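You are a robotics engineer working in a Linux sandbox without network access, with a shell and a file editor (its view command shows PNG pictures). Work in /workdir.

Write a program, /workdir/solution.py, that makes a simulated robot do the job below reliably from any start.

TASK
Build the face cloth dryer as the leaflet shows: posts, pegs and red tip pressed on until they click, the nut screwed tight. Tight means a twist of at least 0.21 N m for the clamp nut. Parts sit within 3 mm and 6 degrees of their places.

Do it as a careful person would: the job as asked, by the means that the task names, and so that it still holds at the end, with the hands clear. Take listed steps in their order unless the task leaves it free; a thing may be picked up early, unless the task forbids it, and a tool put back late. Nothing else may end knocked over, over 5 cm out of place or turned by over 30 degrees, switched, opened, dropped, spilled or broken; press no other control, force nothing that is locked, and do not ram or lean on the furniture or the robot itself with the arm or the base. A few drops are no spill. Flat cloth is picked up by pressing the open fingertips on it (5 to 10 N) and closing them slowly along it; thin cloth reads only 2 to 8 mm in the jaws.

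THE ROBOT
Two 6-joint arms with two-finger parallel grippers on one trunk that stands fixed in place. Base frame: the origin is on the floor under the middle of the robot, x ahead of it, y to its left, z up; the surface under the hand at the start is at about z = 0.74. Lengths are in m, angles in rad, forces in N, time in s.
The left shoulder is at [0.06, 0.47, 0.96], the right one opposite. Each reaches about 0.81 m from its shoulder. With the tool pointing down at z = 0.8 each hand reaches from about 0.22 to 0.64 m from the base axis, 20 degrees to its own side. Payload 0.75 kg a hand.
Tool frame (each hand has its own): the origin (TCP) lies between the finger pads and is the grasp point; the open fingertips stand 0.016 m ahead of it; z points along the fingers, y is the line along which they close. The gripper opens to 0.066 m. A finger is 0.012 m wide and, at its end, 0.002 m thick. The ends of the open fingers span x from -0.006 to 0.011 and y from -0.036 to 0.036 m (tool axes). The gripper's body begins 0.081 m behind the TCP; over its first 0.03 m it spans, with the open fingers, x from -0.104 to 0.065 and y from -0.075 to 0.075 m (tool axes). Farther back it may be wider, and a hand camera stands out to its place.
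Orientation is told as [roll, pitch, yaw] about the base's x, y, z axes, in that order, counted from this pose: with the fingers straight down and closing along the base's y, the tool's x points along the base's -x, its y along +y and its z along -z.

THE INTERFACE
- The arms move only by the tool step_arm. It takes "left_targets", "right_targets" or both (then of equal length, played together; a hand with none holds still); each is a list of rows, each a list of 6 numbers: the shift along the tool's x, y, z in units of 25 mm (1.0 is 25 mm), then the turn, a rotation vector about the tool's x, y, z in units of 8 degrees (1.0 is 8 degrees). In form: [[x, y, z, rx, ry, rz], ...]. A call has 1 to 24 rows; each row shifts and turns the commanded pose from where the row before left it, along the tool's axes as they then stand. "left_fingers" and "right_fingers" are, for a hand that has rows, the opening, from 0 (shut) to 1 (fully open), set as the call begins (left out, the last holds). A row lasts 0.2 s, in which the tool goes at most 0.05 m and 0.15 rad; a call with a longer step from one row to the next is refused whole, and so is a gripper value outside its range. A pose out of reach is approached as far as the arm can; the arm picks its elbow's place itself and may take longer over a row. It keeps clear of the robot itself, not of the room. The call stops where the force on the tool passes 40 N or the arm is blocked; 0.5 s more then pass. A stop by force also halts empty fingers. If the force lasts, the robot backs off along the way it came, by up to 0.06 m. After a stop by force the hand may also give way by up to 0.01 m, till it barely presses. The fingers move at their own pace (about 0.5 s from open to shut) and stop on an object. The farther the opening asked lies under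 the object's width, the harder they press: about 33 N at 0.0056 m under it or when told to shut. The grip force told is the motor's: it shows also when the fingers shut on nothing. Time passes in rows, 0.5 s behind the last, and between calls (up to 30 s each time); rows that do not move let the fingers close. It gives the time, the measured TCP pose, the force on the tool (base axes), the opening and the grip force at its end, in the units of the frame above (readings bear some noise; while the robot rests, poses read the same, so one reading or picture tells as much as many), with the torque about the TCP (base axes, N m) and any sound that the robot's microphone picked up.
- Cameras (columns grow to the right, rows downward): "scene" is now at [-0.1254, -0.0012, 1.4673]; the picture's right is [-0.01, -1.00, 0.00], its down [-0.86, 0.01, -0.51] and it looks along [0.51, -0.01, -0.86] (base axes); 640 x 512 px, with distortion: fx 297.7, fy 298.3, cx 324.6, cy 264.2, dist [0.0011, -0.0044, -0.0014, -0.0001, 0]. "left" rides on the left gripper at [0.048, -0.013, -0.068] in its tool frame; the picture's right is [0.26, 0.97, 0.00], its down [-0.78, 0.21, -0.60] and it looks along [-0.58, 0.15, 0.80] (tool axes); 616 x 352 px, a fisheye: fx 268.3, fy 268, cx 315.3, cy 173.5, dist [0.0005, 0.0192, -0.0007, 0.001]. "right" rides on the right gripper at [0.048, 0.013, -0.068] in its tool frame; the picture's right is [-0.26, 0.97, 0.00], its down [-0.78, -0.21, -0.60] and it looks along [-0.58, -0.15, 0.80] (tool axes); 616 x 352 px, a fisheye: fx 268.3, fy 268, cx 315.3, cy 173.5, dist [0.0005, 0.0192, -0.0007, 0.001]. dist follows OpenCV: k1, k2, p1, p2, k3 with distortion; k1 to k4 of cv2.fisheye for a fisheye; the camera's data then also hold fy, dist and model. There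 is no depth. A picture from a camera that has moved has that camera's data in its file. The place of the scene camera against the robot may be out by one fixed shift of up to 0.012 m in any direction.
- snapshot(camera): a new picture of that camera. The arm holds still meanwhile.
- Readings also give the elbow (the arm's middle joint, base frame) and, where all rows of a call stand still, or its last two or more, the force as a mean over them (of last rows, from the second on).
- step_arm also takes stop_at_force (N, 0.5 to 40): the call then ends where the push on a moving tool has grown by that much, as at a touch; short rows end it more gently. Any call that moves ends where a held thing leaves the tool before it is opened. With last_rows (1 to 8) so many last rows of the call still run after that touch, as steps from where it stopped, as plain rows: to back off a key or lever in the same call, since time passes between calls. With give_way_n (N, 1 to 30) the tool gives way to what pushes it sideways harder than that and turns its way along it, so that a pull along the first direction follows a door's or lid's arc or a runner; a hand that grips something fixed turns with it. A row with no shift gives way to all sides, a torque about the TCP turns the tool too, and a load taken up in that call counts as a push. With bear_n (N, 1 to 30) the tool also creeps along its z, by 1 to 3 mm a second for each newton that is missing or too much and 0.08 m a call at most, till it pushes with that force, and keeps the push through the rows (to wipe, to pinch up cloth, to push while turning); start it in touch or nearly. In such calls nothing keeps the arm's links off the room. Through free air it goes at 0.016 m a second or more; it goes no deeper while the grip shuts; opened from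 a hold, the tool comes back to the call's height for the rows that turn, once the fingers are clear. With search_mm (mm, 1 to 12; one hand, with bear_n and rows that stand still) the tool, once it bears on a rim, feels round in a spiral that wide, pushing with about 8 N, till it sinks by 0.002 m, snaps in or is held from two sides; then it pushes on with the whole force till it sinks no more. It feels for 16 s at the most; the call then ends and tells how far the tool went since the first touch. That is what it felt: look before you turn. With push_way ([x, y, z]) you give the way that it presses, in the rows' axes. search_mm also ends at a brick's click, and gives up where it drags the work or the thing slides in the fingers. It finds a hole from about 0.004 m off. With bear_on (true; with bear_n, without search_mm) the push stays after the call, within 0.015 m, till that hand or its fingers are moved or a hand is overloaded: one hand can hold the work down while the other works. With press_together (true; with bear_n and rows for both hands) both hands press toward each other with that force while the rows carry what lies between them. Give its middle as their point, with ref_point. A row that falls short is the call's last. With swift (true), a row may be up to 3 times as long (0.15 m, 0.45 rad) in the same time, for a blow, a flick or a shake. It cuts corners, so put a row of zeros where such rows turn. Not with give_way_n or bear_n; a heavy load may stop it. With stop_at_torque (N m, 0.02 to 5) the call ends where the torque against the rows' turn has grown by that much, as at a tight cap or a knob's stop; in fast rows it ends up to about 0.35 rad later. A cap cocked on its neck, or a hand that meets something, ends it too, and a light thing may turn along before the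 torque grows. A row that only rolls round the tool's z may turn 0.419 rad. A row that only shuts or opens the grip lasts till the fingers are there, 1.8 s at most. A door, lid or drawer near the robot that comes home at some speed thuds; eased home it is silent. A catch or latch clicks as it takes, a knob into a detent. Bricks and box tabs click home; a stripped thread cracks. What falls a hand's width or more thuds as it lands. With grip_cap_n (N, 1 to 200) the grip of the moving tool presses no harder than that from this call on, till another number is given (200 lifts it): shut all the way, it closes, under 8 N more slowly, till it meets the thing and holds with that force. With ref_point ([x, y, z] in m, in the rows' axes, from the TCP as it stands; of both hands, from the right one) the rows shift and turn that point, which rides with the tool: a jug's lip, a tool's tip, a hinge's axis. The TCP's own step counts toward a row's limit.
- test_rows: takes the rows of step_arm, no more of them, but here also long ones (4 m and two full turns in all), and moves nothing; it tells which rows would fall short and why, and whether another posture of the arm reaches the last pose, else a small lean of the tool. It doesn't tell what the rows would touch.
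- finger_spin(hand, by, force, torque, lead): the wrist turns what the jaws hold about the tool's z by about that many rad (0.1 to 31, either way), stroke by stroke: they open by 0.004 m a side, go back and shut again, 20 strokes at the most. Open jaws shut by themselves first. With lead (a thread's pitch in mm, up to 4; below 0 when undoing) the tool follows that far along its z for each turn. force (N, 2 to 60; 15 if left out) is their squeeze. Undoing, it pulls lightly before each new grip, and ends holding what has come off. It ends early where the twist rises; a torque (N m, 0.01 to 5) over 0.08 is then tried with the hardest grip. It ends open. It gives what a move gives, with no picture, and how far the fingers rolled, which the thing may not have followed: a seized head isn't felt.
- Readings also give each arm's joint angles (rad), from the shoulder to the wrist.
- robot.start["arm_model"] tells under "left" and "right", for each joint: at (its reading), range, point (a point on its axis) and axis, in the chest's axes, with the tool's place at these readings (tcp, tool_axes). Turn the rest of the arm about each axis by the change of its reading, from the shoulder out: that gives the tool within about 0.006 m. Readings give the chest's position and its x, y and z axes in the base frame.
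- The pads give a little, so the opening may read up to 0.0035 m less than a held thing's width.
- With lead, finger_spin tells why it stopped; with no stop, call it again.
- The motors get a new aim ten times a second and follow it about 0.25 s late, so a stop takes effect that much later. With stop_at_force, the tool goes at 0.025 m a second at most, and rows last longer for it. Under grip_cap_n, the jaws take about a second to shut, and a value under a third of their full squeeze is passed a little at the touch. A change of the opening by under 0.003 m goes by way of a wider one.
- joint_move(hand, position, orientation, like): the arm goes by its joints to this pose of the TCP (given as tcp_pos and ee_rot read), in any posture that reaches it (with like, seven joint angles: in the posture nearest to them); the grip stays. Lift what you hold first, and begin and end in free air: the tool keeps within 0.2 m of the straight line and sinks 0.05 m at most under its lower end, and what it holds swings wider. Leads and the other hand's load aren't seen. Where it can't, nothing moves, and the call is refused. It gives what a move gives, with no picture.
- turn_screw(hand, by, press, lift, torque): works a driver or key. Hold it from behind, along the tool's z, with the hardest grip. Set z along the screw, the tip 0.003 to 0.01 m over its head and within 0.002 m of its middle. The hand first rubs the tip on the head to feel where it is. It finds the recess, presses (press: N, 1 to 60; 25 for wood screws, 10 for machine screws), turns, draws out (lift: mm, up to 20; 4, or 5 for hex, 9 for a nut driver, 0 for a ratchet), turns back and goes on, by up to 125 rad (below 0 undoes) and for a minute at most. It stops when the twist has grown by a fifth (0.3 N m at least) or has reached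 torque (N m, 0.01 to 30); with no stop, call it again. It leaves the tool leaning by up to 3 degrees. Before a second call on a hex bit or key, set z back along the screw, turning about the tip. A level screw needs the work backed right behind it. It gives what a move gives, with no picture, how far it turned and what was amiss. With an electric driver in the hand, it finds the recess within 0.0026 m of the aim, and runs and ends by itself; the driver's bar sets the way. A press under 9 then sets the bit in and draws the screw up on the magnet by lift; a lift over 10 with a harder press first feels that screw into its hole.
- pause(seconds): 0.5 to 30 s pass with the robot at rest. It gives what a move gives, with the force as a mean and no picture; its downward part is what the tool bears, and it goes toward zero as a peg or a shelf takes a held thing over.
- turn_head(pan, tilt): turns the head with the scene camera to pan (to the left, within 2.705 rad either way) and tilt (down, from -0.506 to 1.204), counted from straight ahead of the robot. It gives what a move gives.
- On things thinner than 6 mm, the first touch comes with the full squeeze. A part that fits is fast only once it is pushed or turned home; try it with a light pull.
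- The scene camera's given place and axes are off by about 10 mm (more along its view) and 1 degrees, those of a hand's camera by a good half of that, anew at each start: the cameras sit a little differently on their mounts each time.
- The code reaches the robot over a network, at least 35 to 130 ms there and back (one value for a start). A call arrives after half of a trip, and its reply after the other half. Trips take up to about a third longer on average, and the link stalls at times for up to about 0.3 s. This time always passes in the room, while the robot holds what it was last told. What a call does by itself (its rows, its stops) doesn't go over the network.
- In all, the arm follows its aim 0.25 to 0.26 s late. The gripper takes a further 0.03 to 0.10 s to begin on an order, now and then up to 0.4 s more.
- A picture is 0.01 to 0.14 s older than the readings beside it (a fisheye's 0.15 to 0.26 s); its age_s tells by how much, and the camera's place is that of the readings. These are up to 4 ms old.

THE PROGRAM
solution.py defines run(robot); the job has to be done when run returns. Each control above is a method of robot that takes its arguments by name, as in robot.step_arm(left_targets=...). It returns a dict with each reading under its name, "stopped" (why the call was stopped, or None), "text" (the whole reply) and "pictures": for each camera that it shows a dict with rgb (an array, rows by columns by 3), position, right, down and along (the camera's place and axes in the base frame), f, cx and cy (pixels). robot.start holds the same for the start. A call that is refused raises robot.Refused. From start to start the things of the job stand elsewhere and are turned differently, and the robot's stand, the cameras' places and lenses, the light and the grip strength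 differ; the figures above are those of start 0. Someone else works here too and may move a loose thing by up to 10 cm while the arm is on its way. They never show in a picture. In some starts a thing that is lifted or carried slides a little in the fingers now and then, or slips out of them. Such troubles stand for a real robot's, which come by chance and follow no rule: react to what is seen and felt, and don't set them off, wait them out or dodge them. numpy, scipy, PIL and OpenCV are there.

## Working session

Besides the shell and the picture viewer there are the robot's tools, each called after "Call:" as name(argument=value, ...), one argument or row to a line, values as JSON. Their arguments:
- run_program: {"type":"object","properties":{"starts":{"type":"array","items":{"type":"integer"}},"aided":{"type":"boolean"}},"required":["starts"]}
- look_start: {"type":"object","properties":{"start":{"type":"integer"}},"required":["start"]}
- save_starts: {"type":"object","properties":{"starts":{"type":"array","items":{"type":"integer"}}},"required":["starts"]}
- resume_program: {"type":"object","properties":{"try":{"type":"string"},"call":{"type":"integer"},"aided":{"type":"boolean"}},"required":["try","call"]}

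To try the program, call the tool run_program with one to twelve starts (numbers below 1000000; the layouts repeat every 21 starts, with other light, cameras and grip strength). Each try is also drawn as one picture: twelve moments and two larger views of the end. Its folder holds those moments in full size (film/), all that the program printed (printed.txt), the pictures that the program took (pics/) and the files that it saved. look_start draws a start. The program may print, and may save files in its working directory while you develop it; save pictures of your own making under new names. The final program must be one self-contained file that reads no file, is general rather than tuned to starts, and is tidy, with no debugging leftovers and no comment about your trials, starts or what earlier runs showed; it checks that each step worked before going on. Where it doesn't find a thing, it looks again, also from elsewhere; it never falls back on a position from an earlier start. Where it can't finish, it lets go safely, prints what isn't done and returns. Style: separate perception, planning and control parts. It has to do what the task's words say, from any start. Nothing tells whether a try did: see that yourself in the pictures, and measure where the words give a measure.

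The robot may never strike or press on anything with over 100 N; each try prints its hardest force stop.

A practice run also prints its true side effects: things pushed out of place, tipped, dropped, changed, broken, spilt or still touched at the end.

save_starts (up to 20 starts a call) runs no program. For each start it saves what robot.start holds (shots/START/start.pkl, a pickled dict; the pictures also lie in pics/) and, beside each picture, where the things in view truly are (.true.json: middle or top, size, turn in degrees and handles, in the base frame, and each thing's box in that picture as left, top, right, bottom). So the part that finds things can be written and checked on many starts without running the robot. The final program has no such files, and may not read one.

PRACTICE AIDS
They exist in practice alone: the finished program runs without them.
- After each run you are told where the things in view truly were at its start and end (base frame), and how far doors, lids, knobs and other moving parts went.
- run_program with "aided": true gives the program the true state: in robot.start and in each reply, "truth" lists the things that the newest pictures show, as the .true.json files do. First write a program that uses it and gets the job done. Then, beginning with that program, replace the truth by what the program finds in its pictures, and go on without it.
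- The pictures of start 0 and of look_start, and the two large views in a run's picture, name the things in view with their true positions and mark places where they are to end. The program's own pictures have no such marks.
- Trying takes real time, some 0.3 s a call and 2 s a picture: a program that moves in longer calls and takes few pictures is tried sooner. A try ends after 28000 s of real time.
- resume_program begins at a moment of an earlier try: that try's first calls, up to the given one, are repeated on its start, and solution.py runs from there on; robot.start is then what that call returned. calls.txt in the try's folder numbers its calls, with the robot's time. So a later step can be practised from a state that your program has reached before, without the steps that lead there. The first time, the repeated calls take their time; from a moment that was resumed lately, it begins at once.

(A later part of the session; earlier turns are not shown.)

```bash
cd /workdir; cat src/h_*.py src/i_*.py
```

```text
# ======================================================================
# Planning: grasps, routes, places and viewpoints
# ======================================================================

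class Trouble(Exception):
    """A step did not go as planned."""


class World:
    """What is known of the table and of the things on it."""

    def __init__(self, hands):
        self.hands, self.parts = hands, make_parts()
        self.height, self.front_edge = 0.74, 0.25
        self.stand = Body("robot's stand", slab_shape(-300, 190, -700, 700, -300, 0), pose=shift(z=0.85))
        self.table = Body("table", slab_shape(0, 900, -900, 900, -60, 0), pose=shift(self.front_edge, 0, self.height))
        self.board, self.rack = Body("board", board_shape(), "wood"), Body("rack", rack_shape(), "wood")
        self.leaflet = Body("leaflet", leaflet_shape(), "white")
        self.foot = self.parts["foot"][0]

    def things(self, *without):
        """All that has a known place, but for the robot and the bare table."""
        every = [self.board, self.rack, self.leaflet] + [part for parts in self.parts.values() for part in parts]
        return [body for body in every if body.pose is not None and body not in without]

    def obstacles(self, *without):
        return [self.table, self.stand] + self.things(*without)

    def loose(self, *without):
        return [body for body in self.things(self.foot, *without) if isinstance(body, Part) and not body.parent]


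class Choices:
    """For each grip of a kind, the cheapest way to take it up or to set it down with one hand."""

    def __init__(self, hand, poses, costs, postures, gaps):
        """costs, postures and gaps have a row for each pose of the part and a column for each grip."""
        self.hand, self.which = hand, costs.argmin(0)
        column = np.arange(costs.shape[1])
        self.poses, self.costs = poses[self.which], costs[self.which, column]
        self.postures, self.gaps = postures[self.which, column], gaps[self.which, column]


class Planner:
    HOVER, LIFT, BACK = 55 * MM, 35 * MM, 35 * MM
    HANDOVER, REGRASP = 0.9, 1.2

    def __init__(self, world, rng):
        self.world, self.rng = world, rng

    def _choices(self, hand, poses, grips, widths, lift, back, rate):
        """Rate all reachable pairs of pose and grip, with the fingers well apart or, failing that, less."""
        tools = (poses[:, None] @ grips).reshape(-1, 4, 4)
        widths = np.tile(widths, len(poses))
        postures, strain = hand.postures(tools, raised(tools, lift), tools @ shift(z=-back))
        live = np.flatnonzero(np.isfinite(strain) & (apply_each(tools, EZ * -0.14)[:, 2] > self.world.height + 0.04))
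        live = live[hand.link_room(postures[live], self.world.obstacles(*self.world.loose()), 5 * MM) > 0]
        costs, gaps = np.full(len(tools), np.inf), np.zeros(len(tools))
        for gap, extra in ((Kind.GAP, 0.0), (2.3 * MM, 0.5)):
            cost = strain[live] + extra + rate(tools[live], widths[live], gap)
            better = cost < costs[live]
            costs[live[better]], gaps[live[better]] = cost[better], gap
            live = live[cost > strain[live] + 0.5]
        shape = (len(poses), len(grips))
        return Choices(hand, poses, costs.reshape(shape), postures.reshape(*shape, 6), gaps.reshape(shape))

    @staticmethod
    def _rate(checks):
        """Add up penalties for lack of room. Each check: tools, openings, obstacles, least and ample room."""
        cost = np.zeros(len(checks[0][0]))
        for tools, openings, obstacles, least, ample, weight in checks:
            live = np.flatnonzero(np.isfinite(cost))
            room = gripper_room(tools[live], openings[live], obstacles, ample)
            cost[live] += np.where(room > least, weight * ramp(room, ample, least) ** 2, np.inf)
        return cost

    def pickings(self, hand, part, pose=None):
        """The ways to pick the part up from where it lies, or from another pose."""
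        kind, pose = part.kind, part.pose if pose is None else pose
        loose = self.world.loose(part)
        firm = self.world.obstacles(part, *loose)

        def rate(tools, widths, gap):
            wide = widths + 2 * gap
            return self._rate([(tools, wide, firm, 0.6 * MM, 1.2 * MM, 0.2), (tools, widths, firm, 0.4 * MM, 0.5 * MM, 0),
                               (tools @ shift(z=-5 * MM), wide, firm, 0.6 * MM, 4 * MM, 1),
                               (tools, wide, loose, -3 * MM, 3 * MM, 3), (tools, widths, loose, -3 * MM, 1 * MM, 2)] +
                              [(trip, wide, firm + loose, -1 * MM, 4 * MM, 1) for trip in
                               (tools @ shift(z=-15 * MM), tools @ shift(z=-30 * MM), raised(tools, 15 * MM))] +
                              [(trip, wide, firm + loose, 4 * MM, 10 * MM, 0.5) for trip in
                               (tools @ shift(z=-self.HOVER), raised(tools, self.LIFT))])

        choices = self._choices(hand, pose @ kind.shape.copies, kind.grips, kind.widths, self.LIFT, self.HOVER, rate)
        under_another = kind.cloud.room(raised(pose, 6 * MM)[None], loose, 0.0)[0] < -1.5 * MM
        choices.costs += kind.weakness + 2.0 * under_another
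        return choices

    def placings(self, hand, part, goals, joining, held=False):
        """The ways to join the part, or to put it down, at any of the goals; for the grip in hand or for all."""
        kind, obstacles = part.kind, self.world.obstacles(part)
        if held:
            grips, widths, flaws = hand.grip[None], np.array([hand.width]), np.array([kind.flaw_of(hand.grip)])
        else:
            grips, widths, flaws = kind.grips, kind.widths, kind.flaws + 0.5 * kind.weakness
        flaws = flaws if joining else np.zeros(len(grips))
        lift = kind.clear + 22 * MM if joining else self.LIFT
        least, ample = (1.5 * MM, 6 * MM) if joining else (-1 * MM, 0)

        def rate(tools, widths, gap):
            wide = widths + 2 * gap
            return self._rate([(tools, wide, obstacles, least, ample, 0.6)] +
                              [(trip, wide, obstacles, 2 * MM, 6 * MM, 0.4) for trip in
                               (tools @ shift(z=-15 * MM), raised(tools, lift / 2))] +
                              [(trip, wide, obstacles, 4 * MM, 10 * MM, 0.4) for trip in
                               (tools @ shift(z=-self.BACK), raised(tools, lift))])

        poses = (np.array(goals)[:, None] @ kind.shape.copies).reshape(-1, 4, 4)
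        usable = np.where(np.isfinite(flaws)[:, None, None], grips, np.nan)
        choices = self._choices(hand, poses, usable, widths, lift, self.BACK, rate)
        choices.costs += flaws
        choices.which //= len(kind.shape.copies)
        return choices

    @staticmethod
    def partners(kind, grip, width):
        """For each grip of the kind, the cost of sharing the part with this one, and the best copy of it."""
        grips = (kind.shape.copies[:, None] @ kind.grips).reshape(-1, 4, 4)
        wide = np.tile(kind.widths + 2 * kind.GAP, len(kind.shape.copies))
        cost = np.where(grips[:, :3, 2] @ grip[:3, 2] < 0.5, 0.0, np.inf)
        for mine, theirs in ((0, 0), (0, 0.025), (0.025, 0)):
            live = np.flatnonzero(np.isfinite(cost))
            room = gripper_room(grips[live] @ shift(z=-theirs), wide[live],
                                gripper_bodies(grip @ shift(z=-mine), width + 2 * kind.GAP), 12 * MM)
            cost[live] = np.maximum(cost[live], np.where(room > 4 * MM, 0.6 * ramp(room, 12 * MM, 4 * MM), np.inf))
        cost = cost.reshape(-1, len(kind.grips))
        return cost.min(0), cost.argmin(0)

    def prospects(self, part, goals):
        """For each hand and grip, the cost of joining the part with at most 0, 1 and 2 handovers on the way."""
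        kind, hands = part.kind, self.world.hands
        levels = [{hand: self.placings(hand, part, goals, joining=True).costs for hand in hands}]
        for _ in range(0 if kind.stands else 2):
            level = {hand: costs.copy() for hand, costs in levels[-1].items()}
            for hand in hands:
                onward = levels[-1][hand.other] + kind.weakness
                for i in varied(kind.grips, onward, 14):
                    if i not in kind.partners:
                        kind.partners[i] = self.partners(kind, kind.grips[i], kind.widths[i])[0]
                    np.minimum(level[hand], self.HANDOVER + kind.partners[i] + onward[i], out=level[hand])
            levels.append(level)
        return levels

    def best_pick(self, parts, onward, poses=None):
        """Of all parts, hands and grips the cheapest, counting the way onward: cost, part, choices, grip."""
        options = [(np.inf, None, None, None)]
        for part, pose in zip(parts, poses or [None] * len(parts)):
            for hand in self.world.hands:
                if np.isfinite(onward[hand]).any():
                    choices = self.pickings(hand, part, pose)
                    total = choices.costs + onward[hand] + part.failures * self.rng.random(len(onward[hand])) * 0.5
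                    options.append((total.min() + 0.3 * part.failures, part, choices, total.argmin()))
        return min(options, key=lambda option: option[0])

    def spots(self, part, rate, count, keep_off=()):
        """Poses in which the part would rest in free places, best first by the rating of these places."""
        world, shape = self.world, part.shape
        places = grid([world.front_edge + shape.radius + 0.015, -0.6, 0], [0.72, 0.45, 0], 0.015).reshape(-1, 3)
        on_board = apply(inv(world.board.pose), places)[:, :2]
        inset = np.minimum(on_board - world.board.shape.low[:2], world.board.shape.high[:2] - on_board).min(1)
        places[:, 2] = np.where(inset > 0, world.board.pose[2, 3], world.height)
        room = np.abs(inset) + 0.02
        for body in world.things(part, world.board) + list(keep_off):
            for height in (4 * MM, 12 * MM):
                room = np.minimum(room, body.shape.distance(apply(inv(body.pose), places + EZ * height)))
        spare = room - shape.radius
        score = np.where(spare > 0.012, rate(places) + ramp(spare, 0.045, 0.012), np.inf)
        lying = shape.rests[:1] if part.kind.stands else shape.rests[1:3]
        turns = [rz(yaw) @ R for R in lying for yaw in np.arange(0, 2 * np.pi, 0.7 if shape.symmetry == 1 else 7)]
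        spots = []
        while len(spots) < count and np.isfinite(score.min()):
            place = places[score.argmin()]
            score[np.linalg.norm(places - place, axis=1) < 0.04] = np.inf
            drops = [((np.vstack(shape.corners) - shape.middle) @ R[2]).min() for R in turns]
            spots.append([frame(R, place - EZ * drop) @ shift(*-shape.middle) for R, drop in zip(turns, drops)])
        return spots

    def meeting(self, giver, grip, count=8000):
        """Postures of both hands for a handover to this grip, or None."""
        world, taker, part = self.world, giver.other, giver.load
        poses = np.tile(np.eye(4), (count, 1, 1))
        poses[:, :3, :3] = Rotation.random(count, self.rng).as_matrix()
        poses[:, :3, 3] = self.rng.uniform([world.front_edge + 0.1, -0.25, world.height + 0.1],
                                           [world.front_edge + 0.28, 0.25, world.height + 0.45], (count, 3))
        poses = poses @ shift(*-part.shape.middle)
        mine, theirs = poses @ giver.grip, poses @ grip
        (given, cost), (taken, strain) = (hand.postures(tools, tools @ shift(z=-self.HOVER))
                                          for hand, tools in ((giver, mine), (taker, theirs)))
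        cost = cost + strain + 1.5 * poses[:, 2, 3] + 0.05 * np.abs(given - giver.joints).max(1)
        best = np.argsort(np.nan_to_num(cost, nan=np.inf))[:min(300, np.isfinite(cost).sum())]
        obstacles = world.obstacles(part)
        for hand, q in ((giver, given), (taker, taken)):
            best = best[hand.room(q[best], obstacles, 31 * MM) > 30 * MM]
        for i in best:
            if min(giver.link_room(given[i], taker.bodies(taken[i]), 0.02)[0],
                   taker.link_room(taken[i], giver.bodies(given[i]), 0.02)[0]) > 0.01:
                return given[i], taken[i]
        return None

    def views(self, hand, targets, distances, elevations, obstacles, margin):
        """Random free postures, one try for each target, from which the camera looks at it; and their strain."""
        count, mount = len(targets), hand.rig.mount
        bearing = np.arctan2(*(targets - hand.shoulder)[:, 1::-1].T)
        angles = self.rng.uniform([-1.3, -1.7, -np.pi], [1.3, 0.5, np.pi], (count, 3)) + bearing[:, None] * EX
        tools = np.tile(np.eye(4), (count, 1, 1))
        tools[:, :3, :3] = Rotation.from_euler("ZYZ", angles + [0, np.pi, 0]).as_matrix()
        sight = tools[:, :3, :3] @ mount[:3, :3] @ unit([0, -0.2, 1])
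        eyes = targets - sight * self.rng.uniform(*distances, (count, 1))
        tools[:, :3, 3] = eyes - tools[:, :3, :3] @ mount[:3, 3]
        steep = np.arcsin(-sight[:, 2]) / DEG
        postures, strain = hand.postures(tools[(steep > elevations[0]) & (steep < elevations[1])])
        postures, strain = postures[np.isfinite(strain)], strain[np.isfinite(strain)]
        free = hand.room(postures, obstacles, margin + MM) > margin
        return postures[free], strain[free]

    def best_view(self, hand, points, blockers, obstacles, elevations=(15, 60), unlike=()):
        """A posture from which the camera sees most of these points, across the sights from other eyes; or None."""
        middle = points.mean(0)
        near = 0.1 + np.ptp(points, axis=0).max() / 3
        postures, strain = self.views(hand, np.tile(middle, (1200, 1)), (near, near + 0.1), elevations, obstacles, 22 * MM)
        eyes = (hand.tools(postures) @ hand.rig.mount)[:, :3, 3]
        cost = 0.4 * strain + 0.12 * np.abs(postures - hand.joints).max(1) + 4 * np.linalg.norm(eyes - middle, axis=1)
        for eye in unlike:
            cost += 0.8 * (unit(eyes - middle) @ unit(eye - middle)) ** 2
        best = np.argsort(cost)[:40]
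        hidden = np.array([hidden_share(points, eyes[i], blockers) for i in best])
        return postures[best[np.argmin(cost[best] + 2 * hidden)]] if len(best) else None

    def survey_views(self, hands, lenses, cells, count, obstacles):
        """For each hand a round of varied postures; together they see each cell from several sides."""
        options = []
        for hand in hands:
            targets = cells[self.rng.integers(len(cells), size=1500)]
            postures, strain = self.views(hand, targets, (0.2, 0.33), (42, 80), obstacles, 30 * MM)
            for q, cost, camera in list(zip(postures, strain, hand.tools(postures) @ hand.rig.mount))[:250]:
                seen, lens = apply(inv(camera), cells), lenses[hand]
                sharp = np.minimum(1, (0.26 / np.linalg.norm(seen, axis=1)) ** 2.5)
                options.append((hand, q, cost, camera, lens.lookup(lens.clear, lens.pixels(seen)) * sharp))
        rounds, covering = {hand: [] for hand in hands}, np.zeros(len(cells))
        if not options:
            return rounds
        sights, turns = np.array([o[4] for o in options]), np.array([o[3][:3, :3] for o in options])
        appeal = np.exp(-0.4 * np.array([o[2] for o in options]))
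        for _ in range(count):
            best = np.argmax(appeal * (np.exp(-covering / 1.5) * (1 - np.exp(-sights / 1.5))).sum(1))
            hand, q = options[best][:2]
            rounds[hand].append(q)
            covering += sights[best]
            alike = ramp((turns * turns[best]).sum((1, 2)), 1.8, 3)
            appeal *= np.where([o[0] is hand for o in options], 0.9 - 0.45 * alike, 1)
        return {hand: shortest_round(hand.joints, postures) for hand, postures in rounds.items()}

    def foot_site(self):
        """Where the foot should stand: one hand must reach straight down onto the nut, and the other come near."""
        world = self.world
        left, right = world.board.middle[1], world.rack.middle[1]
        places = grid([world.front_edge + 0.06, right, 0], [0.65, left, 0], 4 * MM).reshape(-1, 3) + EZ * world.height
        places = np.vstack([places, world.foot.pose[:3, 3]])
        reach = np.sort([np.linalg.norm((places - hand.shoulder)[:, :2], axis=1) for hand in world.hands], 0)
        cost = 12 * np.maximum(reach[0] - 0.485, 0) + 150 * np.maximum(reach[0] - 0.51, 0) + 4 * reach[1]
        cost += 25 * np.maximum(world.front_edge + 0.09 - places[:, 0], 0)
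        for board in (world.board, world.rack):
            beside = np.abs(apply(inv(board.pose), places) - board.shape.middle) - (board.shape.high - board.shape.middle)
            cost += np.where(np.linalg.norm(np.maximum(beside[:, :2], 0), axis=1) > 0.093, 0, 50)
        cost[-1] -= 0.3
        return places[cost.argmin()]


def varied(grips, costs, count):
    """The indices of some cheap grips that differ from each other."""
    costs, chosen = costs.copy(), []
    while len(chosen) < count and np.isfinite(costs.min()):
        i = costs.argmin()
        chosen.append(i)
        apart = np.linalg.norm(grips[:, :3, 2] - grips[i, :3, 2], axis=1) + np.linalg.norm(grips[:, :3, 3] - grips[i, :3, 3], axis=1) / 0.04
        costs += 0.3 * ramp(apart, 0.9, 0.2)
        costs[i] = np.inf
    return chosen


def shortest_round(start, postures):
    """The postures in an order that keeps the way from the start short."""
    ordered, left = [start], list(postures)
    while left:
        ordered.append(left.pop(int(np.argmin([np.abs(q - ordered[-1]).max() for q in left]))))
    return ordered[1:]


def hidden_share(points, eye, blockers):
    hidden = np.zeros(len(points), bool)
    for body in blockers:
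        back = inv(body.pose)
        hidden |= body.shape.hides(apply(back, points), apply(back, eye))
    return hidden.mean()


# ======================================================================
# Control: moving the arms and the fingers
# ======================================================================

UPRIGHT = np.diag([-1.0, 1, -1])


def mirror(side):
    """The signs that turn the joint readings of an arm into its chain's angles."""
    return np.array([-1, 1, 1, -1, 1, -1]) if side == "left" else np.ones(6)


def tool_read(reading, side):
    turn = Rotation.from_euler("xyz", reading[side + "_ee_rot"]).as_matrix()
    return frame(turn @ UPRIGHT, reading[side + "_tcp_pos"])


def joints_read(reading, side, chain):
    """The joint angles that give the tool's reading, which is steadier than their own."""
    angles = np.delete(reading[side + "_joint angles"], 2) * mirror(side)
    exact = chain.nearest(tool_read(reading, side), angles)
    return exact if np.isfinite(exact).all() else angles


def make_hands(start):
    hands = []
    for side in ("left", "right"):
        chain = Chain(np.add(start["chest position"], start["arm_model"][side]["point"][1]))
        rig = Rig(inv(tool_read(start, side)) @ camera_frame(start["pictures"][side]), chain)
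        hands.append(Hand(side, rig, joints_read(start, side, chain), start[side + "_opening"]))
    hands[0].other, hands[1].other = hands[1], hands[0]
    return hands


class Servo:
    """Drives one arm. Its joints trail their aims by an amount that depends on the way they last moved."""

    ROW_SHIFT, ROW_TURN = 0.044, 0.135

    def __init__(self, link, hand):
        self.link, self.hand, self.chain = link, hand, hand.rig.chain
        self.forget_aim()

    def usual_trail(self, q):
        """Aim less reading, for joints that go down (first row) and up (second row)."""
        reach = np.linalg.norm((self.chain.links(q)[1][0] - self.chain.shoulder)[:2])
        return np.array([[-1, -58 * reach, -18, -3, -2, -1], [2, -3, 0, 3, 2, 2]]) * 1e-3

    def forget_aim(self):
        """After a stop or a push, the robot has set an aim of its own."""
        self.trail = self.usual_trail(self.hand.joints)
        self.aim, self.aim_known = self.hand.joints + self.trail.mean(0), False

    def fix_aim(self):
        """Set the aim by a move to where the arm is. This needs free air."""
        if not self.aim_known:
            T = self.chain.tool(self.aim)
            try:
                self.link.call("joint_move", hand=self.hand.name, position=T[:3, 3].tolist(),
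                               orientation=Rotation.from_matrix(T[:3, :3] @ UPRIGHT).as_euler("xyz").tolist(),
                               like=np.insert(self.aim * mirror(self.hand.name), 2, 0).tolist())
                self.aim_known = True
            except self.link.robot.Refused:
                pass

    def _step(self, rows, opening=None, **options):
        side = self.hand.name
        if opening is not None:
            options[side + "_fingers"] = float(np.clip(opening / WIDE_OPEN, 0, 1))
        reply = self.link.call("step_arm", **{side + "_targets": np.asarray(rows, float).tolist()}, **options)
        if reply["stopped"] or "out of reach" in reply["text"] or "bear_n" in options:
            self.forget_aim()
        return reply

    def _play(self, aims, opening=None, **options):
        """Lead the aim through these postures in rows that are short enough; tell why it stopped, if it did."""
        poses = [self.chain.tool(self.aim)]
        for start, end in zip([self.aim] + list(aims), aims):
            for count in range(int(np.abs(end - start).max() / 0.2) + 1, 200):
                way = self.chain.links(np.linspace(start, end, count + 1))[2]
                steps = np.array([offset(a, b) for a, b in zip(way[1:], way)])
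                if (np.linalg.norm(steps.reshape(-1, 2, 3), axis=2) < [self.ROW_SHIFT, self.ROW_TURN]).all():
                    break
            poses += list(way[1:])
        steps = [inv(a) @ b for a, b in zip(poses, poses[1:])]
        rows = [np.r_[step[:3, 3] / 0.025, rotvec(step[:3, :3]) / (8 * DEG)] for step in steps]
        self.aim = aims[-1]
        for first in range(0, len(rows), 24):
            reply = self._step(rows[first:first + 24], None if first else opening, **options)
            if reply["stopped"] or "out of reach" in reply["text"]:
                return reply["stopped"] or "out of reach"
        return None

    def follow(self, path, opening=None):
        """Go along a path of postures through free air."""
        self.fix_aim()
        aims = []
        for before, q in zip([self.hand.joints] + path, path):
            self.trail = self.usual_trail(q)
            aims += [q + np.where(q > before, self.trail[1], self.trail[0])] * 2
        stopped = self._play(aims, opening)
        if stopped:
            raise Trouble(f"the {self.hand.name} arm stopped on its way: {stopped}")

    def line(self, goal, step=0.012, opening=None, **options):
        """Move the tool straight to a frame; tell why it stopped, if it did."""
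        hand, start = self.hand, self.hand.joints
        twist = offset(goal, hand.tool)
        count = int(max(np.linalg.norm(twist[:3]) / step, np.linalg.norm(twist[3:]) / 0.1)) + 1
        postures = [start]
        for i in range(1, count + 1):
            postures.append(hand.nearest(nudge(hand.tool, twist * i / count), postures[-1]))
        if not (np.isfinite(postures).all() and (postures[-1] > Chain.LOW).all() and (postures[-1] < Chain.HIGH).all()):
            raise Trouble(f"the {hand.name} arm cannot reach there")
        way = postures[-1] - start
        rising, moving = (way > 0).astype(int), np.abs(way) > 0.8e-3
        trail = np.where(moving, self.trail[rising, range(6)], self.aim - postures[-1])
        stopped = self._play([q + trail for q in postures[1:] + postures[-1:]], opening, **options)
        if not stopped:
            lesson = np.clip(0.7 * (postures[-1] - hand.joints), -0.02, 0.02)
            self.trail[rising, range(6)] += moving * lesson
        return stopped

    def settle(self, goal, tolerance, tries=3, point=FINGERTIP):
        """Correct until a point of the tool is where the goal puts it; tolerance along x, y and z of the base."""
        for _ in range(tries):
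            miss = apply(goal, point) - apply(self.hand.tool, point)
            if np.linalg.norm(miss / tolerance) < 1 and np.linalg.norm(offset(goal, self.hand.tool)[3:]) < 1 * DEG:
                break
            self.line(goal)

    def relax(self):
        """Take the strain out of an arm that is held by what it grips."""
        self.trail = self.usual_trail(self.hand.joints)
        self._play([self.hand.joints + self.trail.mean(0)])

    def fingers(self, opening):
        self._step(np.zeros((1, 6)), opening)

    def push(self, way, force, search=0.0, rows=8):
        """Bear along a way in the base frame, feeling round for a hole if asked to; give the reply."""
        options = {"search_mm": search} if search else {}
        along = self.hand.tool[:3, :3].T @ way
        return self._step(np.zeros((rows, 6)), bear_n=force, push_way=along.tolist(), **options)


class Link:
    """Passes calls to the robot and keeps the hands' state in step with its readings."""

    def __init__(self, robot, hands):
        self.robot, self.hands = robot, hands

    def call(self, control, **arguments):
        reply = getattr(self.robot, control)(**arguments)
        for hand in self.hands:
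            hand.joints = joints_read(reply, hand.name, hand.rig.chain)
            hand.opening = reply[hand.name + "_opening"]
            if hand.load:
                hand.load.pose = hand.tool @ inv(hand.grip)
        return reply

    def picture(self, hand):
        data = self.robot.snapshot(camera=hand.name)["pictures"][hand.name]
        joints = hand.rig.chain.nearest(camera_frame(data) @ inv(hand.rig.nominal_mount), hand.joints)
        hand.joints = joints if np.isfinite(joints).all() else hand.joints
        return Picture(data, hand.rig, hand.joints, hand.opening, hand.other.bodies())

    def scene_picture(self, pan, tilt):
        self.call("turn_head", pan=pan, tilt=tilt)
        data = self.robot.snapshot(camera="scene")["pictures"]["scene"]
        return Picture(data, Rig(camera_frame(data)))


class Mover:
    """Takes the arms through free air, round the things and round each other."""

    def __init__(self, link, world, rng):
        self.world, self.rng = world, rng
        self.servos = {hand: Servo(link, hand) for hand in world.hands}

    def travel(self, hand, goal, opening=None, also_avoid=(), may_send_away=True):
        obstacles = self.world.obstacles(hand.load) + list(also_avoid)
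        present, path = hand.opening, None
        for _ in range(2):
            if opening is not None:
                hand.opening = max(opening, present) if hand.room(hand.joints[None], obstacles)[0] > 0.03 else present
            if not may_send_away or hand.room(goal[None], hand.other.bodies())[0] > 15 * MM:
                path = find_path(hand, goal, obstacles + hand.other.bodies(), self.world.front_edge, self.rng)
            widened, hand.opening = hand.opening > present, present
            if path or not may_send_away:
                break
            self.rest(hand.other)
        if not path:
            raise Trouble(f"there is no free way for the {hand.name} arm")
        at_once = opening is not None and (widened or opening < present)
        self.servos[hand].follow(path, opening if at_once else None)
        if opening is not None and not at_once:
            self.servos[hand].fingers(opening)

    def rest(self, hand):
        if np.abs(hand.joints - hand.rest).max() > 0.1:
            self.travel(hand, hand.rest, may_send_away=False)

    def make_room(self, hand, postures):
        """Send the other arm to rest if it is near any of these postures."""
        if hand.room(np.array(postures), hand.other.bodies()).min() < 25 * MM:
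            self.rest(hand.other)
```

```bash
cd /workdir; cat src/j_*.py src/k_*.py; cat solution.py
```

```text
# ======================================================================
# Looking: taking pictures where they are needed, and keeping the world up to date
# ======================================================================

def held_doubt(hand):
    """How far a held part may lie from where it is thought to: it can slide on the pads and turn between them."""
    tool = hand.tool
    to_middle = about_origin(apply(tool, FINGERTIP) - hand.load.middle)
    return to_middle @ spread([3, 1, 3], [4, 8, 2.5], tool[:3, :3]) @ to_middle.T


class Scout:
    SURE = 0.45

    def __init__(self, link, world, planner, mover, rng):
        self.link, self.world, self.planner, self.mover, self.rng = link, world, planner, mover, rng
        self.lenses = {hand: Picture(link.robot.start["pictures"][hand.name], hand.rig, hand.joints, WIDE_OPEN)
                       for hand in world.hands}

    def _layer(self, height):
        """An obstacle that stands for all that may lie on the table unseen."""
        return Body("unseen", slab_shape(0, 700, -800, 800, -20, height), pose=self.world.table.pose)

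    def _corners(self):
        world = self.world
        return (np.array([world.front_edge - 0.01, world.rack.middle[1] - 0.3]),
                np.array([world.rack.middle[0] + 0.25, world.board.middle[1] + 0.3]))

    def survey(self):
        """Find the boards, learn the errors of both arms and their cameras, and find every part."""
        world = self.world
        for hand in world.hands:
            self.mover.travel(hand, hand.rest, WIDE_OPEN, [self._layer(150)], may_send_away=False)
        self._find_furniture()
        pictures = self._tour(*self._corners(), 14)
        self._calibrate(pictures)
        self._find(pictures, *self._corners())
        every = [body for body in world.things(world.leaflet) if body.colour]
        Fit(pictures, {body: spread(3, 5) if isinstance(body, Part) else spread([3, 3, 0.3], [0.1, 0.1, 1]) for body in every},
            world.things(*every), rigs=[hand.rig for hand in world.hands]).run((), (2, 1.5, 1.2))
        self.search_missing()

    def _find_furniture(self):
        world = self.world
        for pan, tilt in ((-0.1, 0.95), (-0.1, 0.8), (0.1, 1.05)):
            picture = self.link.scene_picture(pan, tilt)
            balance_white(picture.rig, [picture], world.height)
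            middles = find_boards(picture, world.height)
            if middles:
                for body, middle in zip((world.board, world.rack), middles):
                    body.pose = middle @ shift(*-body.shape.middle[:2])
                Fit([picture], {body: spread([12, 12, 0.5], [0.1, 0.1, 2]) for body in (world.board, world.rack)},
                    steady=True).run((8, 5, 3), (2, 1.5))
                world.leaflet.pose = find_leaflet(picture, world.leaflet.shape, world.height, world.rack.pose)
                world.front_edge = world.rack.pose[0, 3] - 0.09
                self._expect_posts()
                return
        raise Trouble("the two boards are not to be seen")

    def _expect_posts(self):
        for name, y in (("short post", 0.0), ("threaded post", -60 * MM)):
            self.world.parts[name][0].pose = self.world.board.pose @ frame(rz(np.pi / 2), (0, y, 0))

    def _tour(self, low, high, count):
        """Pictures of a stretch of the table, from the hands that hold nothing."""
        world, unseen = self.world, [self._layer(55)]
        hands = [hand for hand in world.hands if not hand.load]
        cells = grid([*low, world.height], [*high, world.height], max(np.max(high - low) / 45, 0.01)).reshape(-1, 3)
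        pictures = []
        for hand, postures in self.planner.survey_views(hands, self.lenses, cells, count, world.obstacles() + unseen).items():
            for q in postures:
                try:
                    self.mover.make_room(hand, [q])
                    self.mover.travel(hand, q, WIDE_OPEN, unseen)
                    pictures.append(self.link.picture(hand))
                except Trouble as trouble:
                    print("a view is left out:", trouble)
            if postures:
                self.mover.rest(hand)
        return pictures

    def _calibrate(self, pictures):
        """Fit the rigs to the fingers and the boards, then the other fixed things to the pictures."""
        world, rigs = self.world, [hand.rig for hand in self.world.hands]
        for rig in rigs:
            own = [picture for picture in pictures if picture.rig is rig]
            balance_white(rig, own, world.height)
            Fit(own[:4], {}, rigs=[rig], steady=True).run((40, 25, 15, 8), (4, 3, 2))
            for picture in own:
                picture.refresh()
            balance_white(rig, own, world.height)
        boards = {body: spread([15, 15, 0.3], [0.1, 0.1, 2]) for body in (world.board, world.rack)}
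        Fit(pictures, boards, rigs=rigs).run((50, 35, 20, 12, 8, 5), (4, 3, 2, 1.5, 1.2))
        if world.leaflet.pose is not None:
            Fit(pictures, {world.leaflet: spread([20, 20, 0.5], [0.1, 0.1, 3])}, steady=True).run((25, 15, 8, 4), (3, 2))
        world.table.pose = find_front_edge(pictures, world.height, world.rack.pose)
        world.front_edge = world.table.pose[0, 3]
        self._expect_posts()
        for name in ("short post", "threaded post"):
            post = world.parts[name][0]
            Fit(best_pictures(pictures, post, 5), {post: spread([1.5, 1.5, 0.7], [1, 1, 2])}, world.things(post)).run()
        for lens in self.lenses.values():
            lens.refresh()

    def _find(self, pictures, low, high):
        """Look for all parts that have no known place."""
        world = self.world
        finder = Finder(pictures, world.things(), world.height, self.rng)
        for name in ("foot", "dish", "hub", "cover", "coupler", "red tip", "nut", "peg", "arm"):
            missing = [part for part in world.parts[name] if part.pose is None]
            if missing:
                near = np.maximum(low, [world.front_edge + 0.01, -9]) if missing[0].colour == "dark" else low
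                finder.find(missing, near, high, upright=missing[0].kind.stands)

    def missing(self):
        return [part for parts in self.world.parts.values() for part in parts if part.pose is None]

    def search_missing(self, near=None):
        """Look for lost parts round a place, then all over the table, from new viewpoints each time."""
        low, high = self._corners()
        stretches = [(low, high, 12)] * 2
        if near is not None:
            stretches.insert(0, (np.maximum(low, near[:2] - 0.14), np.minimum(high, near[:2] + 0.14), 5))
        for low, high, count in stretches:
            if self.missing() and (high > low).all():
                self._find(self._tour(low, high, count), low, high)

    def measure(self, pictures, doubts, far=10):
        """Fit bodies to the pictures, exactly so in the first one's frame; tell how well each is confirmed."""
        others = self.world.things(*doubts)
        fit = Fit(pictures, doubts, others, anchor=pictures[0], jitter=3)
        fit.run((far, 0.6 * far, 4), (4, 3, 2, 1.5, 1.2))
        return [support(pictures, body, self.world.things(body))[0] for body in doubts]

    def watch(self, hand, points, acting, postures):
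        """Bring a hand to where it sees these points, clear of the acting hand in all those postures."""
        world = self.world
        sweep = [body for q in postures for body in acting.bodies(q)]
        blockers = acting.bodies(postures[0]) + [body for body in world.things(acting.load) if body.middle[2] > 0.8]
        eye = (acting.rig.tool(postures[0]) @ acting.rig.mount)[:3, 3]
        q = self.planner.best_view(hand, points, blockers, world.obstacles() + sweep, (10, 55), [eye])
        try:
            if q is not None:
                self.mover.travel(hand, q, WIDE_OPEN, may_send_away=False)
        except Trouble:
            return False
        return q is not None


# ======================================================================
# The job
# ======================================================================

def note(*words):
    print(*words)


class Builder:
    ATTEMPTS = 6

    def __init__(self, robot):
        self.rng = np.random.default_rng(0)
        self.world = World(make_hands(robot.start))
        self.link = Link(robot, self.world.hands)
        self.planner = Planner(self.world, self.rng)
        self.mover = Mover(self.link, self.world, self.rng)
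        self.scout = Scout(self.link, self.world, self.planner, self.mover, self.rng)
        self.servos = self.mover.servos

    # ---- taking, handing over and putting down

    def close_on(self, hand, part, grip, width, gap):
        """Bring the open fingers from where they hover onto a grip and shut them."""
        servo, goal = self.servos[hand], part.pose @ grip
        servo.line(goal @ shift(z=-14 * MM), opening=width + 2 * gap)
        servo.settle(goal @ shift(z=-11 * MM), np.array([1.2, 1.2, 3]) * MM, 2)
        servo.line(goal, step=5 * MM)
        servo.settle(goal, np.array([1.8, 1.8, 1.3]) * MM, 2)
        x, y, z = (inv(goal) @ hand.tool)[:3, 3]
        servo.fingers(0)
        note("  grip", part.name, hand.name, "miss", np.round([x / MM, y / MM, z / MM], 1), "width %.1f/%.1f" % (hand.opening / MM, width / MM))
        if not -5 * MM < hand.opening - width < 3.5 * MM:
            servo.fingers(width + 2 * gap)
            servo.line(hand.tool @ shift(z=-self.planner.HOVER))
            part.failures += 1
            raise Trouble(f"the fingers missed the {part.name}")
        hand.load, hand.grip, hand.width = part, grip @ shift(x, 0, z), width

    def let_go(self, hand, gap=Kind.GAP):
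        servo, hand.load = self.servos[hand], None
        servo.fingers(hand.width + 2 * gap)
        servo.line(hand.tool @ shift(z=-self.planner.BACK - 5 * MM))

    def check_load(self, hand):
        if hand.load and hand.opening < hand.width - 6 * MM:
            part, hand.load = hand.load, None
            place, part.pose = part.middle, None
            self.scout.search_missing(place)
            raise Trouble(f"the {part.name} slipped out")

    def take(self, part, choices, i):
        """Close on a part that lies on the table; False if it was not where it had been seen."""
        hand, kind = choices.hand, part.kind
        part.pose = expected = choices.poses[i]
        hover = expected @ kind.grips[i] @ shift(z=-self.planner.HOVER)
        q, narrow = hand.nearest(hover, choices.postures[i]), kind.widths[i] + 2 * choices.gaps[i]
        roomy = gripper_room(hover[None], WIDE_OPEN, self.world.obstacles())[0] > 7 * MM
        self.mover.make_room(hand, [q, choices.postures[i]])
        self.mover.travel(hand, q, WIDE_OPEN if roomy else narrow)
        share, = self.scout.measure([self.link.picture(hand)], {part: spread([3, 3, 1], [3, 3, 4])})
        note("  look", part.name, "%.2f" % share, np.round(offset(part.pose, expected) / ([MM] * 3 + [DEG] * 3), 1))
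        if share < self.scout.SURE and part.colour:
            part.pose = None
            self.scout.search_missing(apply(expected, part.shape.middle))
            return False
        if part.shape.differs(part.pose, expected):
            return False
        self.close_on(hand, part, kind.grips[i], kind.widths[i], choices.gaps[i])
        return True

    def pick(self, part, choices, i):
        if not self.take(part, choices, i):
            return None
        hand = choices.hand
        self.servos[hand].line(raised(hand.tool, self.planner.LIFT + 3 * MM))
        self.check_load(hand)
        return hand

    def put_down(self, hand, spots):
        """Put the held part on the first of these spots that the hand can reach."""
        part, servo = hand.load, self.servos[hand]
        for poses in spots:
            choice = self.planner.placings(hand, part, poses, joining=False, held=True)
            if np.isfinite(choice.costs[0]):
                break
        else:
            raise Trouble(f"there is no place for the {part.name}")
        q = hand.nearest(raised(choice.poses[0], self.planner.LIFT) @ hand.grip, choice.postures[0])
        self.mover.make_room(hand, [q, choice.postures[0]])
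        self.mover.travel(hand, q)
        self.check_load(hand)
        servo.line(raised(choice.poses[0], 7 * MM) @ hand.grip)
        servo.line(raised(choice.poses[0], -2 * MM) @ hand.grip, step=3 * MM)
        rested = shift(*(part.middle - apply(choice.poses[0], part.shape.middle)) * [1, 1, 0]) @ choice.poses[0]
        self.let_go(hand, choice.gaps[0])
        part.pose = rested

    def hand_over(self, giver, costs, copies):
        """Pass the held part to the other hand, in the cheapest of its grips that both arms can meet for."""
        part, taker = giver.load, giver.other
        kind = part.kind
        for i in varied(kind.grips, costs, 8):
            grip = kind.shape.copies[copies[i]] @ kind.grips[i]
            meeting = self.planner.meeting(giver, grip)
            if meeting:
                break
        else:
            raise Trouble(f"the hands cannot meet to pass the {part.name}")
        self.mover.make_room(giver, [meeting[0]])
        self.mover.travel(giver, meeting[0])
        self.check_load(giver)
        hover = taker.nearest(part.pose @ grip @ shift(z=-self.planner.HOVER), meeting[1])
        self.mover.travel(taker, hover, 50 * MM, may_send_away=False)
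        pictures = [self.link.picture(taker), self.link.picture(giver)]
        before = part.pose
        share, = self.scout.measure(pictures, {part: held_doubt(giver) + spread(1.5, 0.5)}, far=18)
        note("  meet", part.name, "%.2f" % share, np.round(offset(part.pose, before) / ([MM] * 3 + [DEG] * 3), 1))
        giver.grip = inv(part.pose) @ giver.tool
        self.close_on(taker, part, grip, kind.widths[i], kind.GAP)
        self.let_go(giver)
        self.check_load(taker)
        return taker

    def ferry_spots(self, part, onward):
        """Free places, best first, from which a hand can take the part on to its seat; and what that costs."""
        hands = [hand for hand in self.world.hands if np.isfinite(onward[hand]).any()]
        receiver = min(hands, key=lambda hand: onward[hand].min())

        def rate(places):
            far = [np.linalg.norm((places - hand.shoulder)[:, :2], axis=1) for hand in (receiver, receiver.other)]
            near_part = np.linalg.norm((part.middle - receiver.shoulder)[:2]) < 0.7
            return 3 * ramp(far[0], 0.48, 0.75) ** 2 + (0.2 if near_part else 2) * ramp(far[1], 0.5, 0.75) ** 2

        spots = self.planner.spots(part, rate, 6)
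        costs = [self.planner.best_pick([part], onward, poses[:1])[0] for poses in spots]
        return [(costs[i], spots[i]) for i in np.argsort(costs) if np.isfinite(costs[i])]

    def fetch(self, parts, places):
        """Get one of these like parts into a hand, in a grip that is fit for joining it at one of the places."""
        planner, kind = self.planner, parts[0].kind
        goals = [parent.pose @ seat for parent, seat in places]
        levels = planner.prospects(parts[0], goals)
        hand, handovers = next((hand for hand in self.world.hands if hand.load), None), 0
        for _ in range(10):
            if not hand:
                known = [part for part in parts if part.pose is not None and not part.parent]
                if not known:
                    raise Trouble(f"no {parts[0].name} is to be found")
                cost, part, choices, i = planner.best_pick(known, levels[-1])
                note(" pick", parts[0].name, "%.2f" % cost, choices and choices.hand.name,
                     [[round(float(level[h].min()), 2) for h in self.world.hands] for level in levels])
                if kind.stands and cost > planner.REGRASP + 0.5:
                    if self.ferry(known[0], levels[0], cost):
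                        continue
                if not np.isfinite(cost):
                    raise Trouble(f"there is no way to take the {parts[0].name}")
                hand, handovers = self.pick(part, choices, i), 0
                continue
            direct = planner.placings(hand, hand.load, goals, joining=True, held=True).costs[0]
            if kind.stands:
                return hand
            costs, copies = planner.partners(kind, hand.grip, hand.width)
            costs = costs + planner.HANDOVER + kind.weakness + levels[1 if handovers % 3 == 0 else 0][hand.other]
            note("  direct %.2f handover %.2f" % (direct, costs.min()))
            if np.isfinite(direct) and direct <= costs.min() + 0.2:
                return hand
            hand, handovers = self.hand_over(hand, costs, copies), handovers + 1
        raise Trouble(f"the {parts[0].name} could not be brought into a good grip")

    def ferry(self, part, onward, direct_cost):
        """Move a part to where it is easier to take, if that is worth it."""
        for cost, poses in self.ferry_spots(part, onward):
            ends = {hand: self.planner.placings(hand, part, poses, joining=False).costs for hand in self.world.hands}
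            first, _, choices, i = self.planner.best_pick([part], ends)
            note("  ferry %.2f + %.2f" % (first, cost))
            if 0.5 * first + self.planner.REGRASP + cost < direct_cost:
                hand = self.pick(part, choices, i)
                if hand:
                    self.put_down(hand, [poses])
                return True
        return False

    def relocate(self, part, keep_off):
        """Move a loose part out of the way."""
        spots = self.planner.spots(part, lambda places: 3 * np.linalg.norm(places - part.middle, axis=1), 5, keep_off)
        for poses in spots:
            ends = {hand: self.planner.placings(hand, part, poses, joining=False).costs for hand in self.world.hands}
            cost, _, choices, i = self.planner.best_pick([part], ends)
            if np.isfinite(cost):
                hand = self.pick(part, choices, i)
                if hand:
                    self.put_down(hand, [poses] + spots)
                return
        raise Trouble(f"the {part.name} cannot be moved out of the way")

    # ---- the foot

    def place_foot(self):
        """Slide the foot to where both hands can work on it, once the way is clear."""
        world, foot = self.world, self.world.foot
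        site = self.planner.foot_site()
        note("site", site, "from", foot.pose[:3, 3])
        for _ in range(16):
            way = site - foot.pose[:3, 3] * [1, 1, 0] - EZ * site[2]
            if np.linalg.norm(way) < 8 * MM:
                return
            lane = [foot.moved(shift(*way * share) @ foot.pose) for share in np.linspace(0.1, 1, 10)]
            blocking = [part for part in world.loose() if part.kind.cloud.room(part.pose[None], lane, 9 * MM)[0] < 8 * MM]
            if blocking:
                part = min(blocking, key=lambda part: part.failures)
                self.relocate(part, lane + [Body("", slab_shape(-150, 150, -150, 150, 0, 30), pose=lane[-1].pose)])
            else:
                self.slide_foot(way)
        raise Trouble("the foot could not be brought to its place")

    def slide_foot(self, way):
        foot, best = self.world.foot, (np.inf,)
        for hand in self.world.hands:
            choices = self.planner.pickings(hand, foot)
            ends = shift(*way) @ choices.poses @ foot.kind.grips
            costs = choices.costs + hand.strain(hand.nearest(ends, choices.postures)) + foot.kind.flaws
            costs += np.where(gripper_room(ends, WIDE_OPEN, self.world.obstacles(foot)) > 5 * MM, 0, np.inf)
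            best = min(best, (costs.min(), choices, costs.argmin()), key=lambda option: option[0])
        if not np.isfinite(best[0]):
            raise Trouble("no hand can slide the foot")
        if not self.take(foot, *best[1:]):
            return
        hand = best[1].hand
        servo, goal, level = self.servos[hand], shift(*way) @ hand.tool, foot.pose
        try:
            servo.line(goal)
            servo.settle(goal, np.array([4, 4, 20]) * MM, 6)
            servo.relax()
        finally:
            self.let_go(hand, 8 * MM)
            foot.pose = shift(*(foot.pose[:2, 3] - level[:2, 3])) @ level
        share, = self.scout.measure([self.link.picture(hand)], {foot: spread([5, 5, 0.5], [0.2, 0.2, 12])}, far=20)
        note("  foot %.2f" % share, foot.pose[:3, 3])

    # ---- joining

    def look_at_joint(self, hand, parent, watched):
        """Measure the held part and its counterpart against each other."""
        part = hand.load
        pictures = [self.link.picture(hand)] + ([self.link.picture(hand.other)] if watched else [])
        before = part.pose, parent.pose
        shares = self.scout.measure(pictures, {part: held_doubt(hand), parent: spread([2, 2, 1], [0.7, 0.7, 3])}, far=16)
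        hand.grip = inv(part.pose) @ hand.tool
        note("  joint", np.round(shares, 2), *(np.round(offset(b.pose, old) / ([MM] * 3 + [DEG] * 3), 1) for b, old in zip((part, parent), before)))
        return shares

    def join(self, hand, places):
        """Put the held part on its seat at one of the places; give that place."""
        part, servo = hand.load, self.servos[hand]
        kind = part.kind
        choice = self.planner.placings(hand, part, [parent.pose @ seat for parent, seat in places], joining=True, held=True)
        if not np.isfinite(choice.costs[0]):
            raise Trouble(f"the {part.name} cannot be joined in this grip")
        place = places[choice.which[0]]
        parent, seat = place[0], inv(place[0].pose) @ choice.poses[0]

        def tool_at(lift):
            return parent.pose @ seat @ shift(z=lift) @ hand.grip

        def astray():
            return offset(inv(parent.pose @ seat) @ part.pose, np.eye(4))

        postures = [hand.nearest(T, choice.postures[0]) for T in
                    (tool_at(kind.entry), tool_at(0), tool_at(0) @ shift(z=-self.planner.BACK), tool_at(kind.clear + 20 * MM))]
        self.mover.make_room(hand, postures)
        self.mover.travel(hand, postures[-1])
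        self.check_load(hand)
        points = apply(parent.pose @ seat, grid([-0.006, -0.006, 0.004], [0.006, 0.006, kind.entry + 0.016], 0.012).reshape(-1, 3))
        watched = self.scout.watch(hand.other, points, hand, postures)
        self.look_at_joint(hand, parent, watched)
        if kind.clear > kind.entry:
            servo.line(tool_at(kind.clear + 7 * MM))
            servo.settle(tool_at(kind.clear + 4 * MM), np.array([1, 1, 3]) * MM, 3, apply(inv(hand.grip), np.zeros(3)))
        for attempt in range(3):
            servo.line(tool_at(kind.entry + 8 * MM))
            self.look_at_joint(hand, parent, watched)
            servo.line(tool_at(kind.entry + 5 * MM))
            servo.settle(tool_at(kind.entry + 3 * MM), np.array([0.7, 0.7, 2.5]) * MM, 3, apply(inv(hand.grip), np.zeros(3)))
            note("  before", np.round(astray() / ([MM] * 3 + [DEG] * 3), 1))
            reply = servo.push(-parent.pose[:3, 2], 20 if kind.clicks else 10, search=4)
            note("  after ", np.round(astray() / ([MM] * 3 + [DEG] * 3), 1), "%.0fs" % reply["time"], extra(reply))
            if astray()[2] < kind.entry - 3 * MM:
                break
        self.look_at_joint(hand, parent, watched)
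        note("  seen  ", np.round(astray() / ([MM] * 3 + [DEG] * 3), 1))
        self.let_go(hand, choice.gaps[0])
        part.parent, part.seat = parent, seat
        pictures = [self.link.picture(hand)] + ([self.link.picture(hand.other)] if watched else [])
        shares = self.scout.measure(pictures, {part: spread([2, 2, 4], [2, 2, 4]), parent: spread([2, 2, 1], [0.7, 0.7, 3])})
        note("  final ", np.round(astray() / ([MM] * 3 + [DEG] * 3), 1), np.round(shares, 2), part.pose[:3, 3])
        return place

    def add(self, name, places):
        """Join one more part of this name; give the place that it took."""
        for _ in range(self.ATTEMPTS):
            try:
                return self.join(self.fetch(self.world.parts[name], places), places)
            except Trouble as trouble:
                print("trying again:", trouble)
        raise Trouble(f"the {name} could not be joined")
import sys; sys.path.insert(0,'/workdir/dev')
from harness import *
def run(robot):
    B=begin(robot)
    B.scout.survey(); B.save('survey')
    for b in B.world.things(): core.note(b.name,b.middle*1000,b.pose[2,:3].round(2))
```

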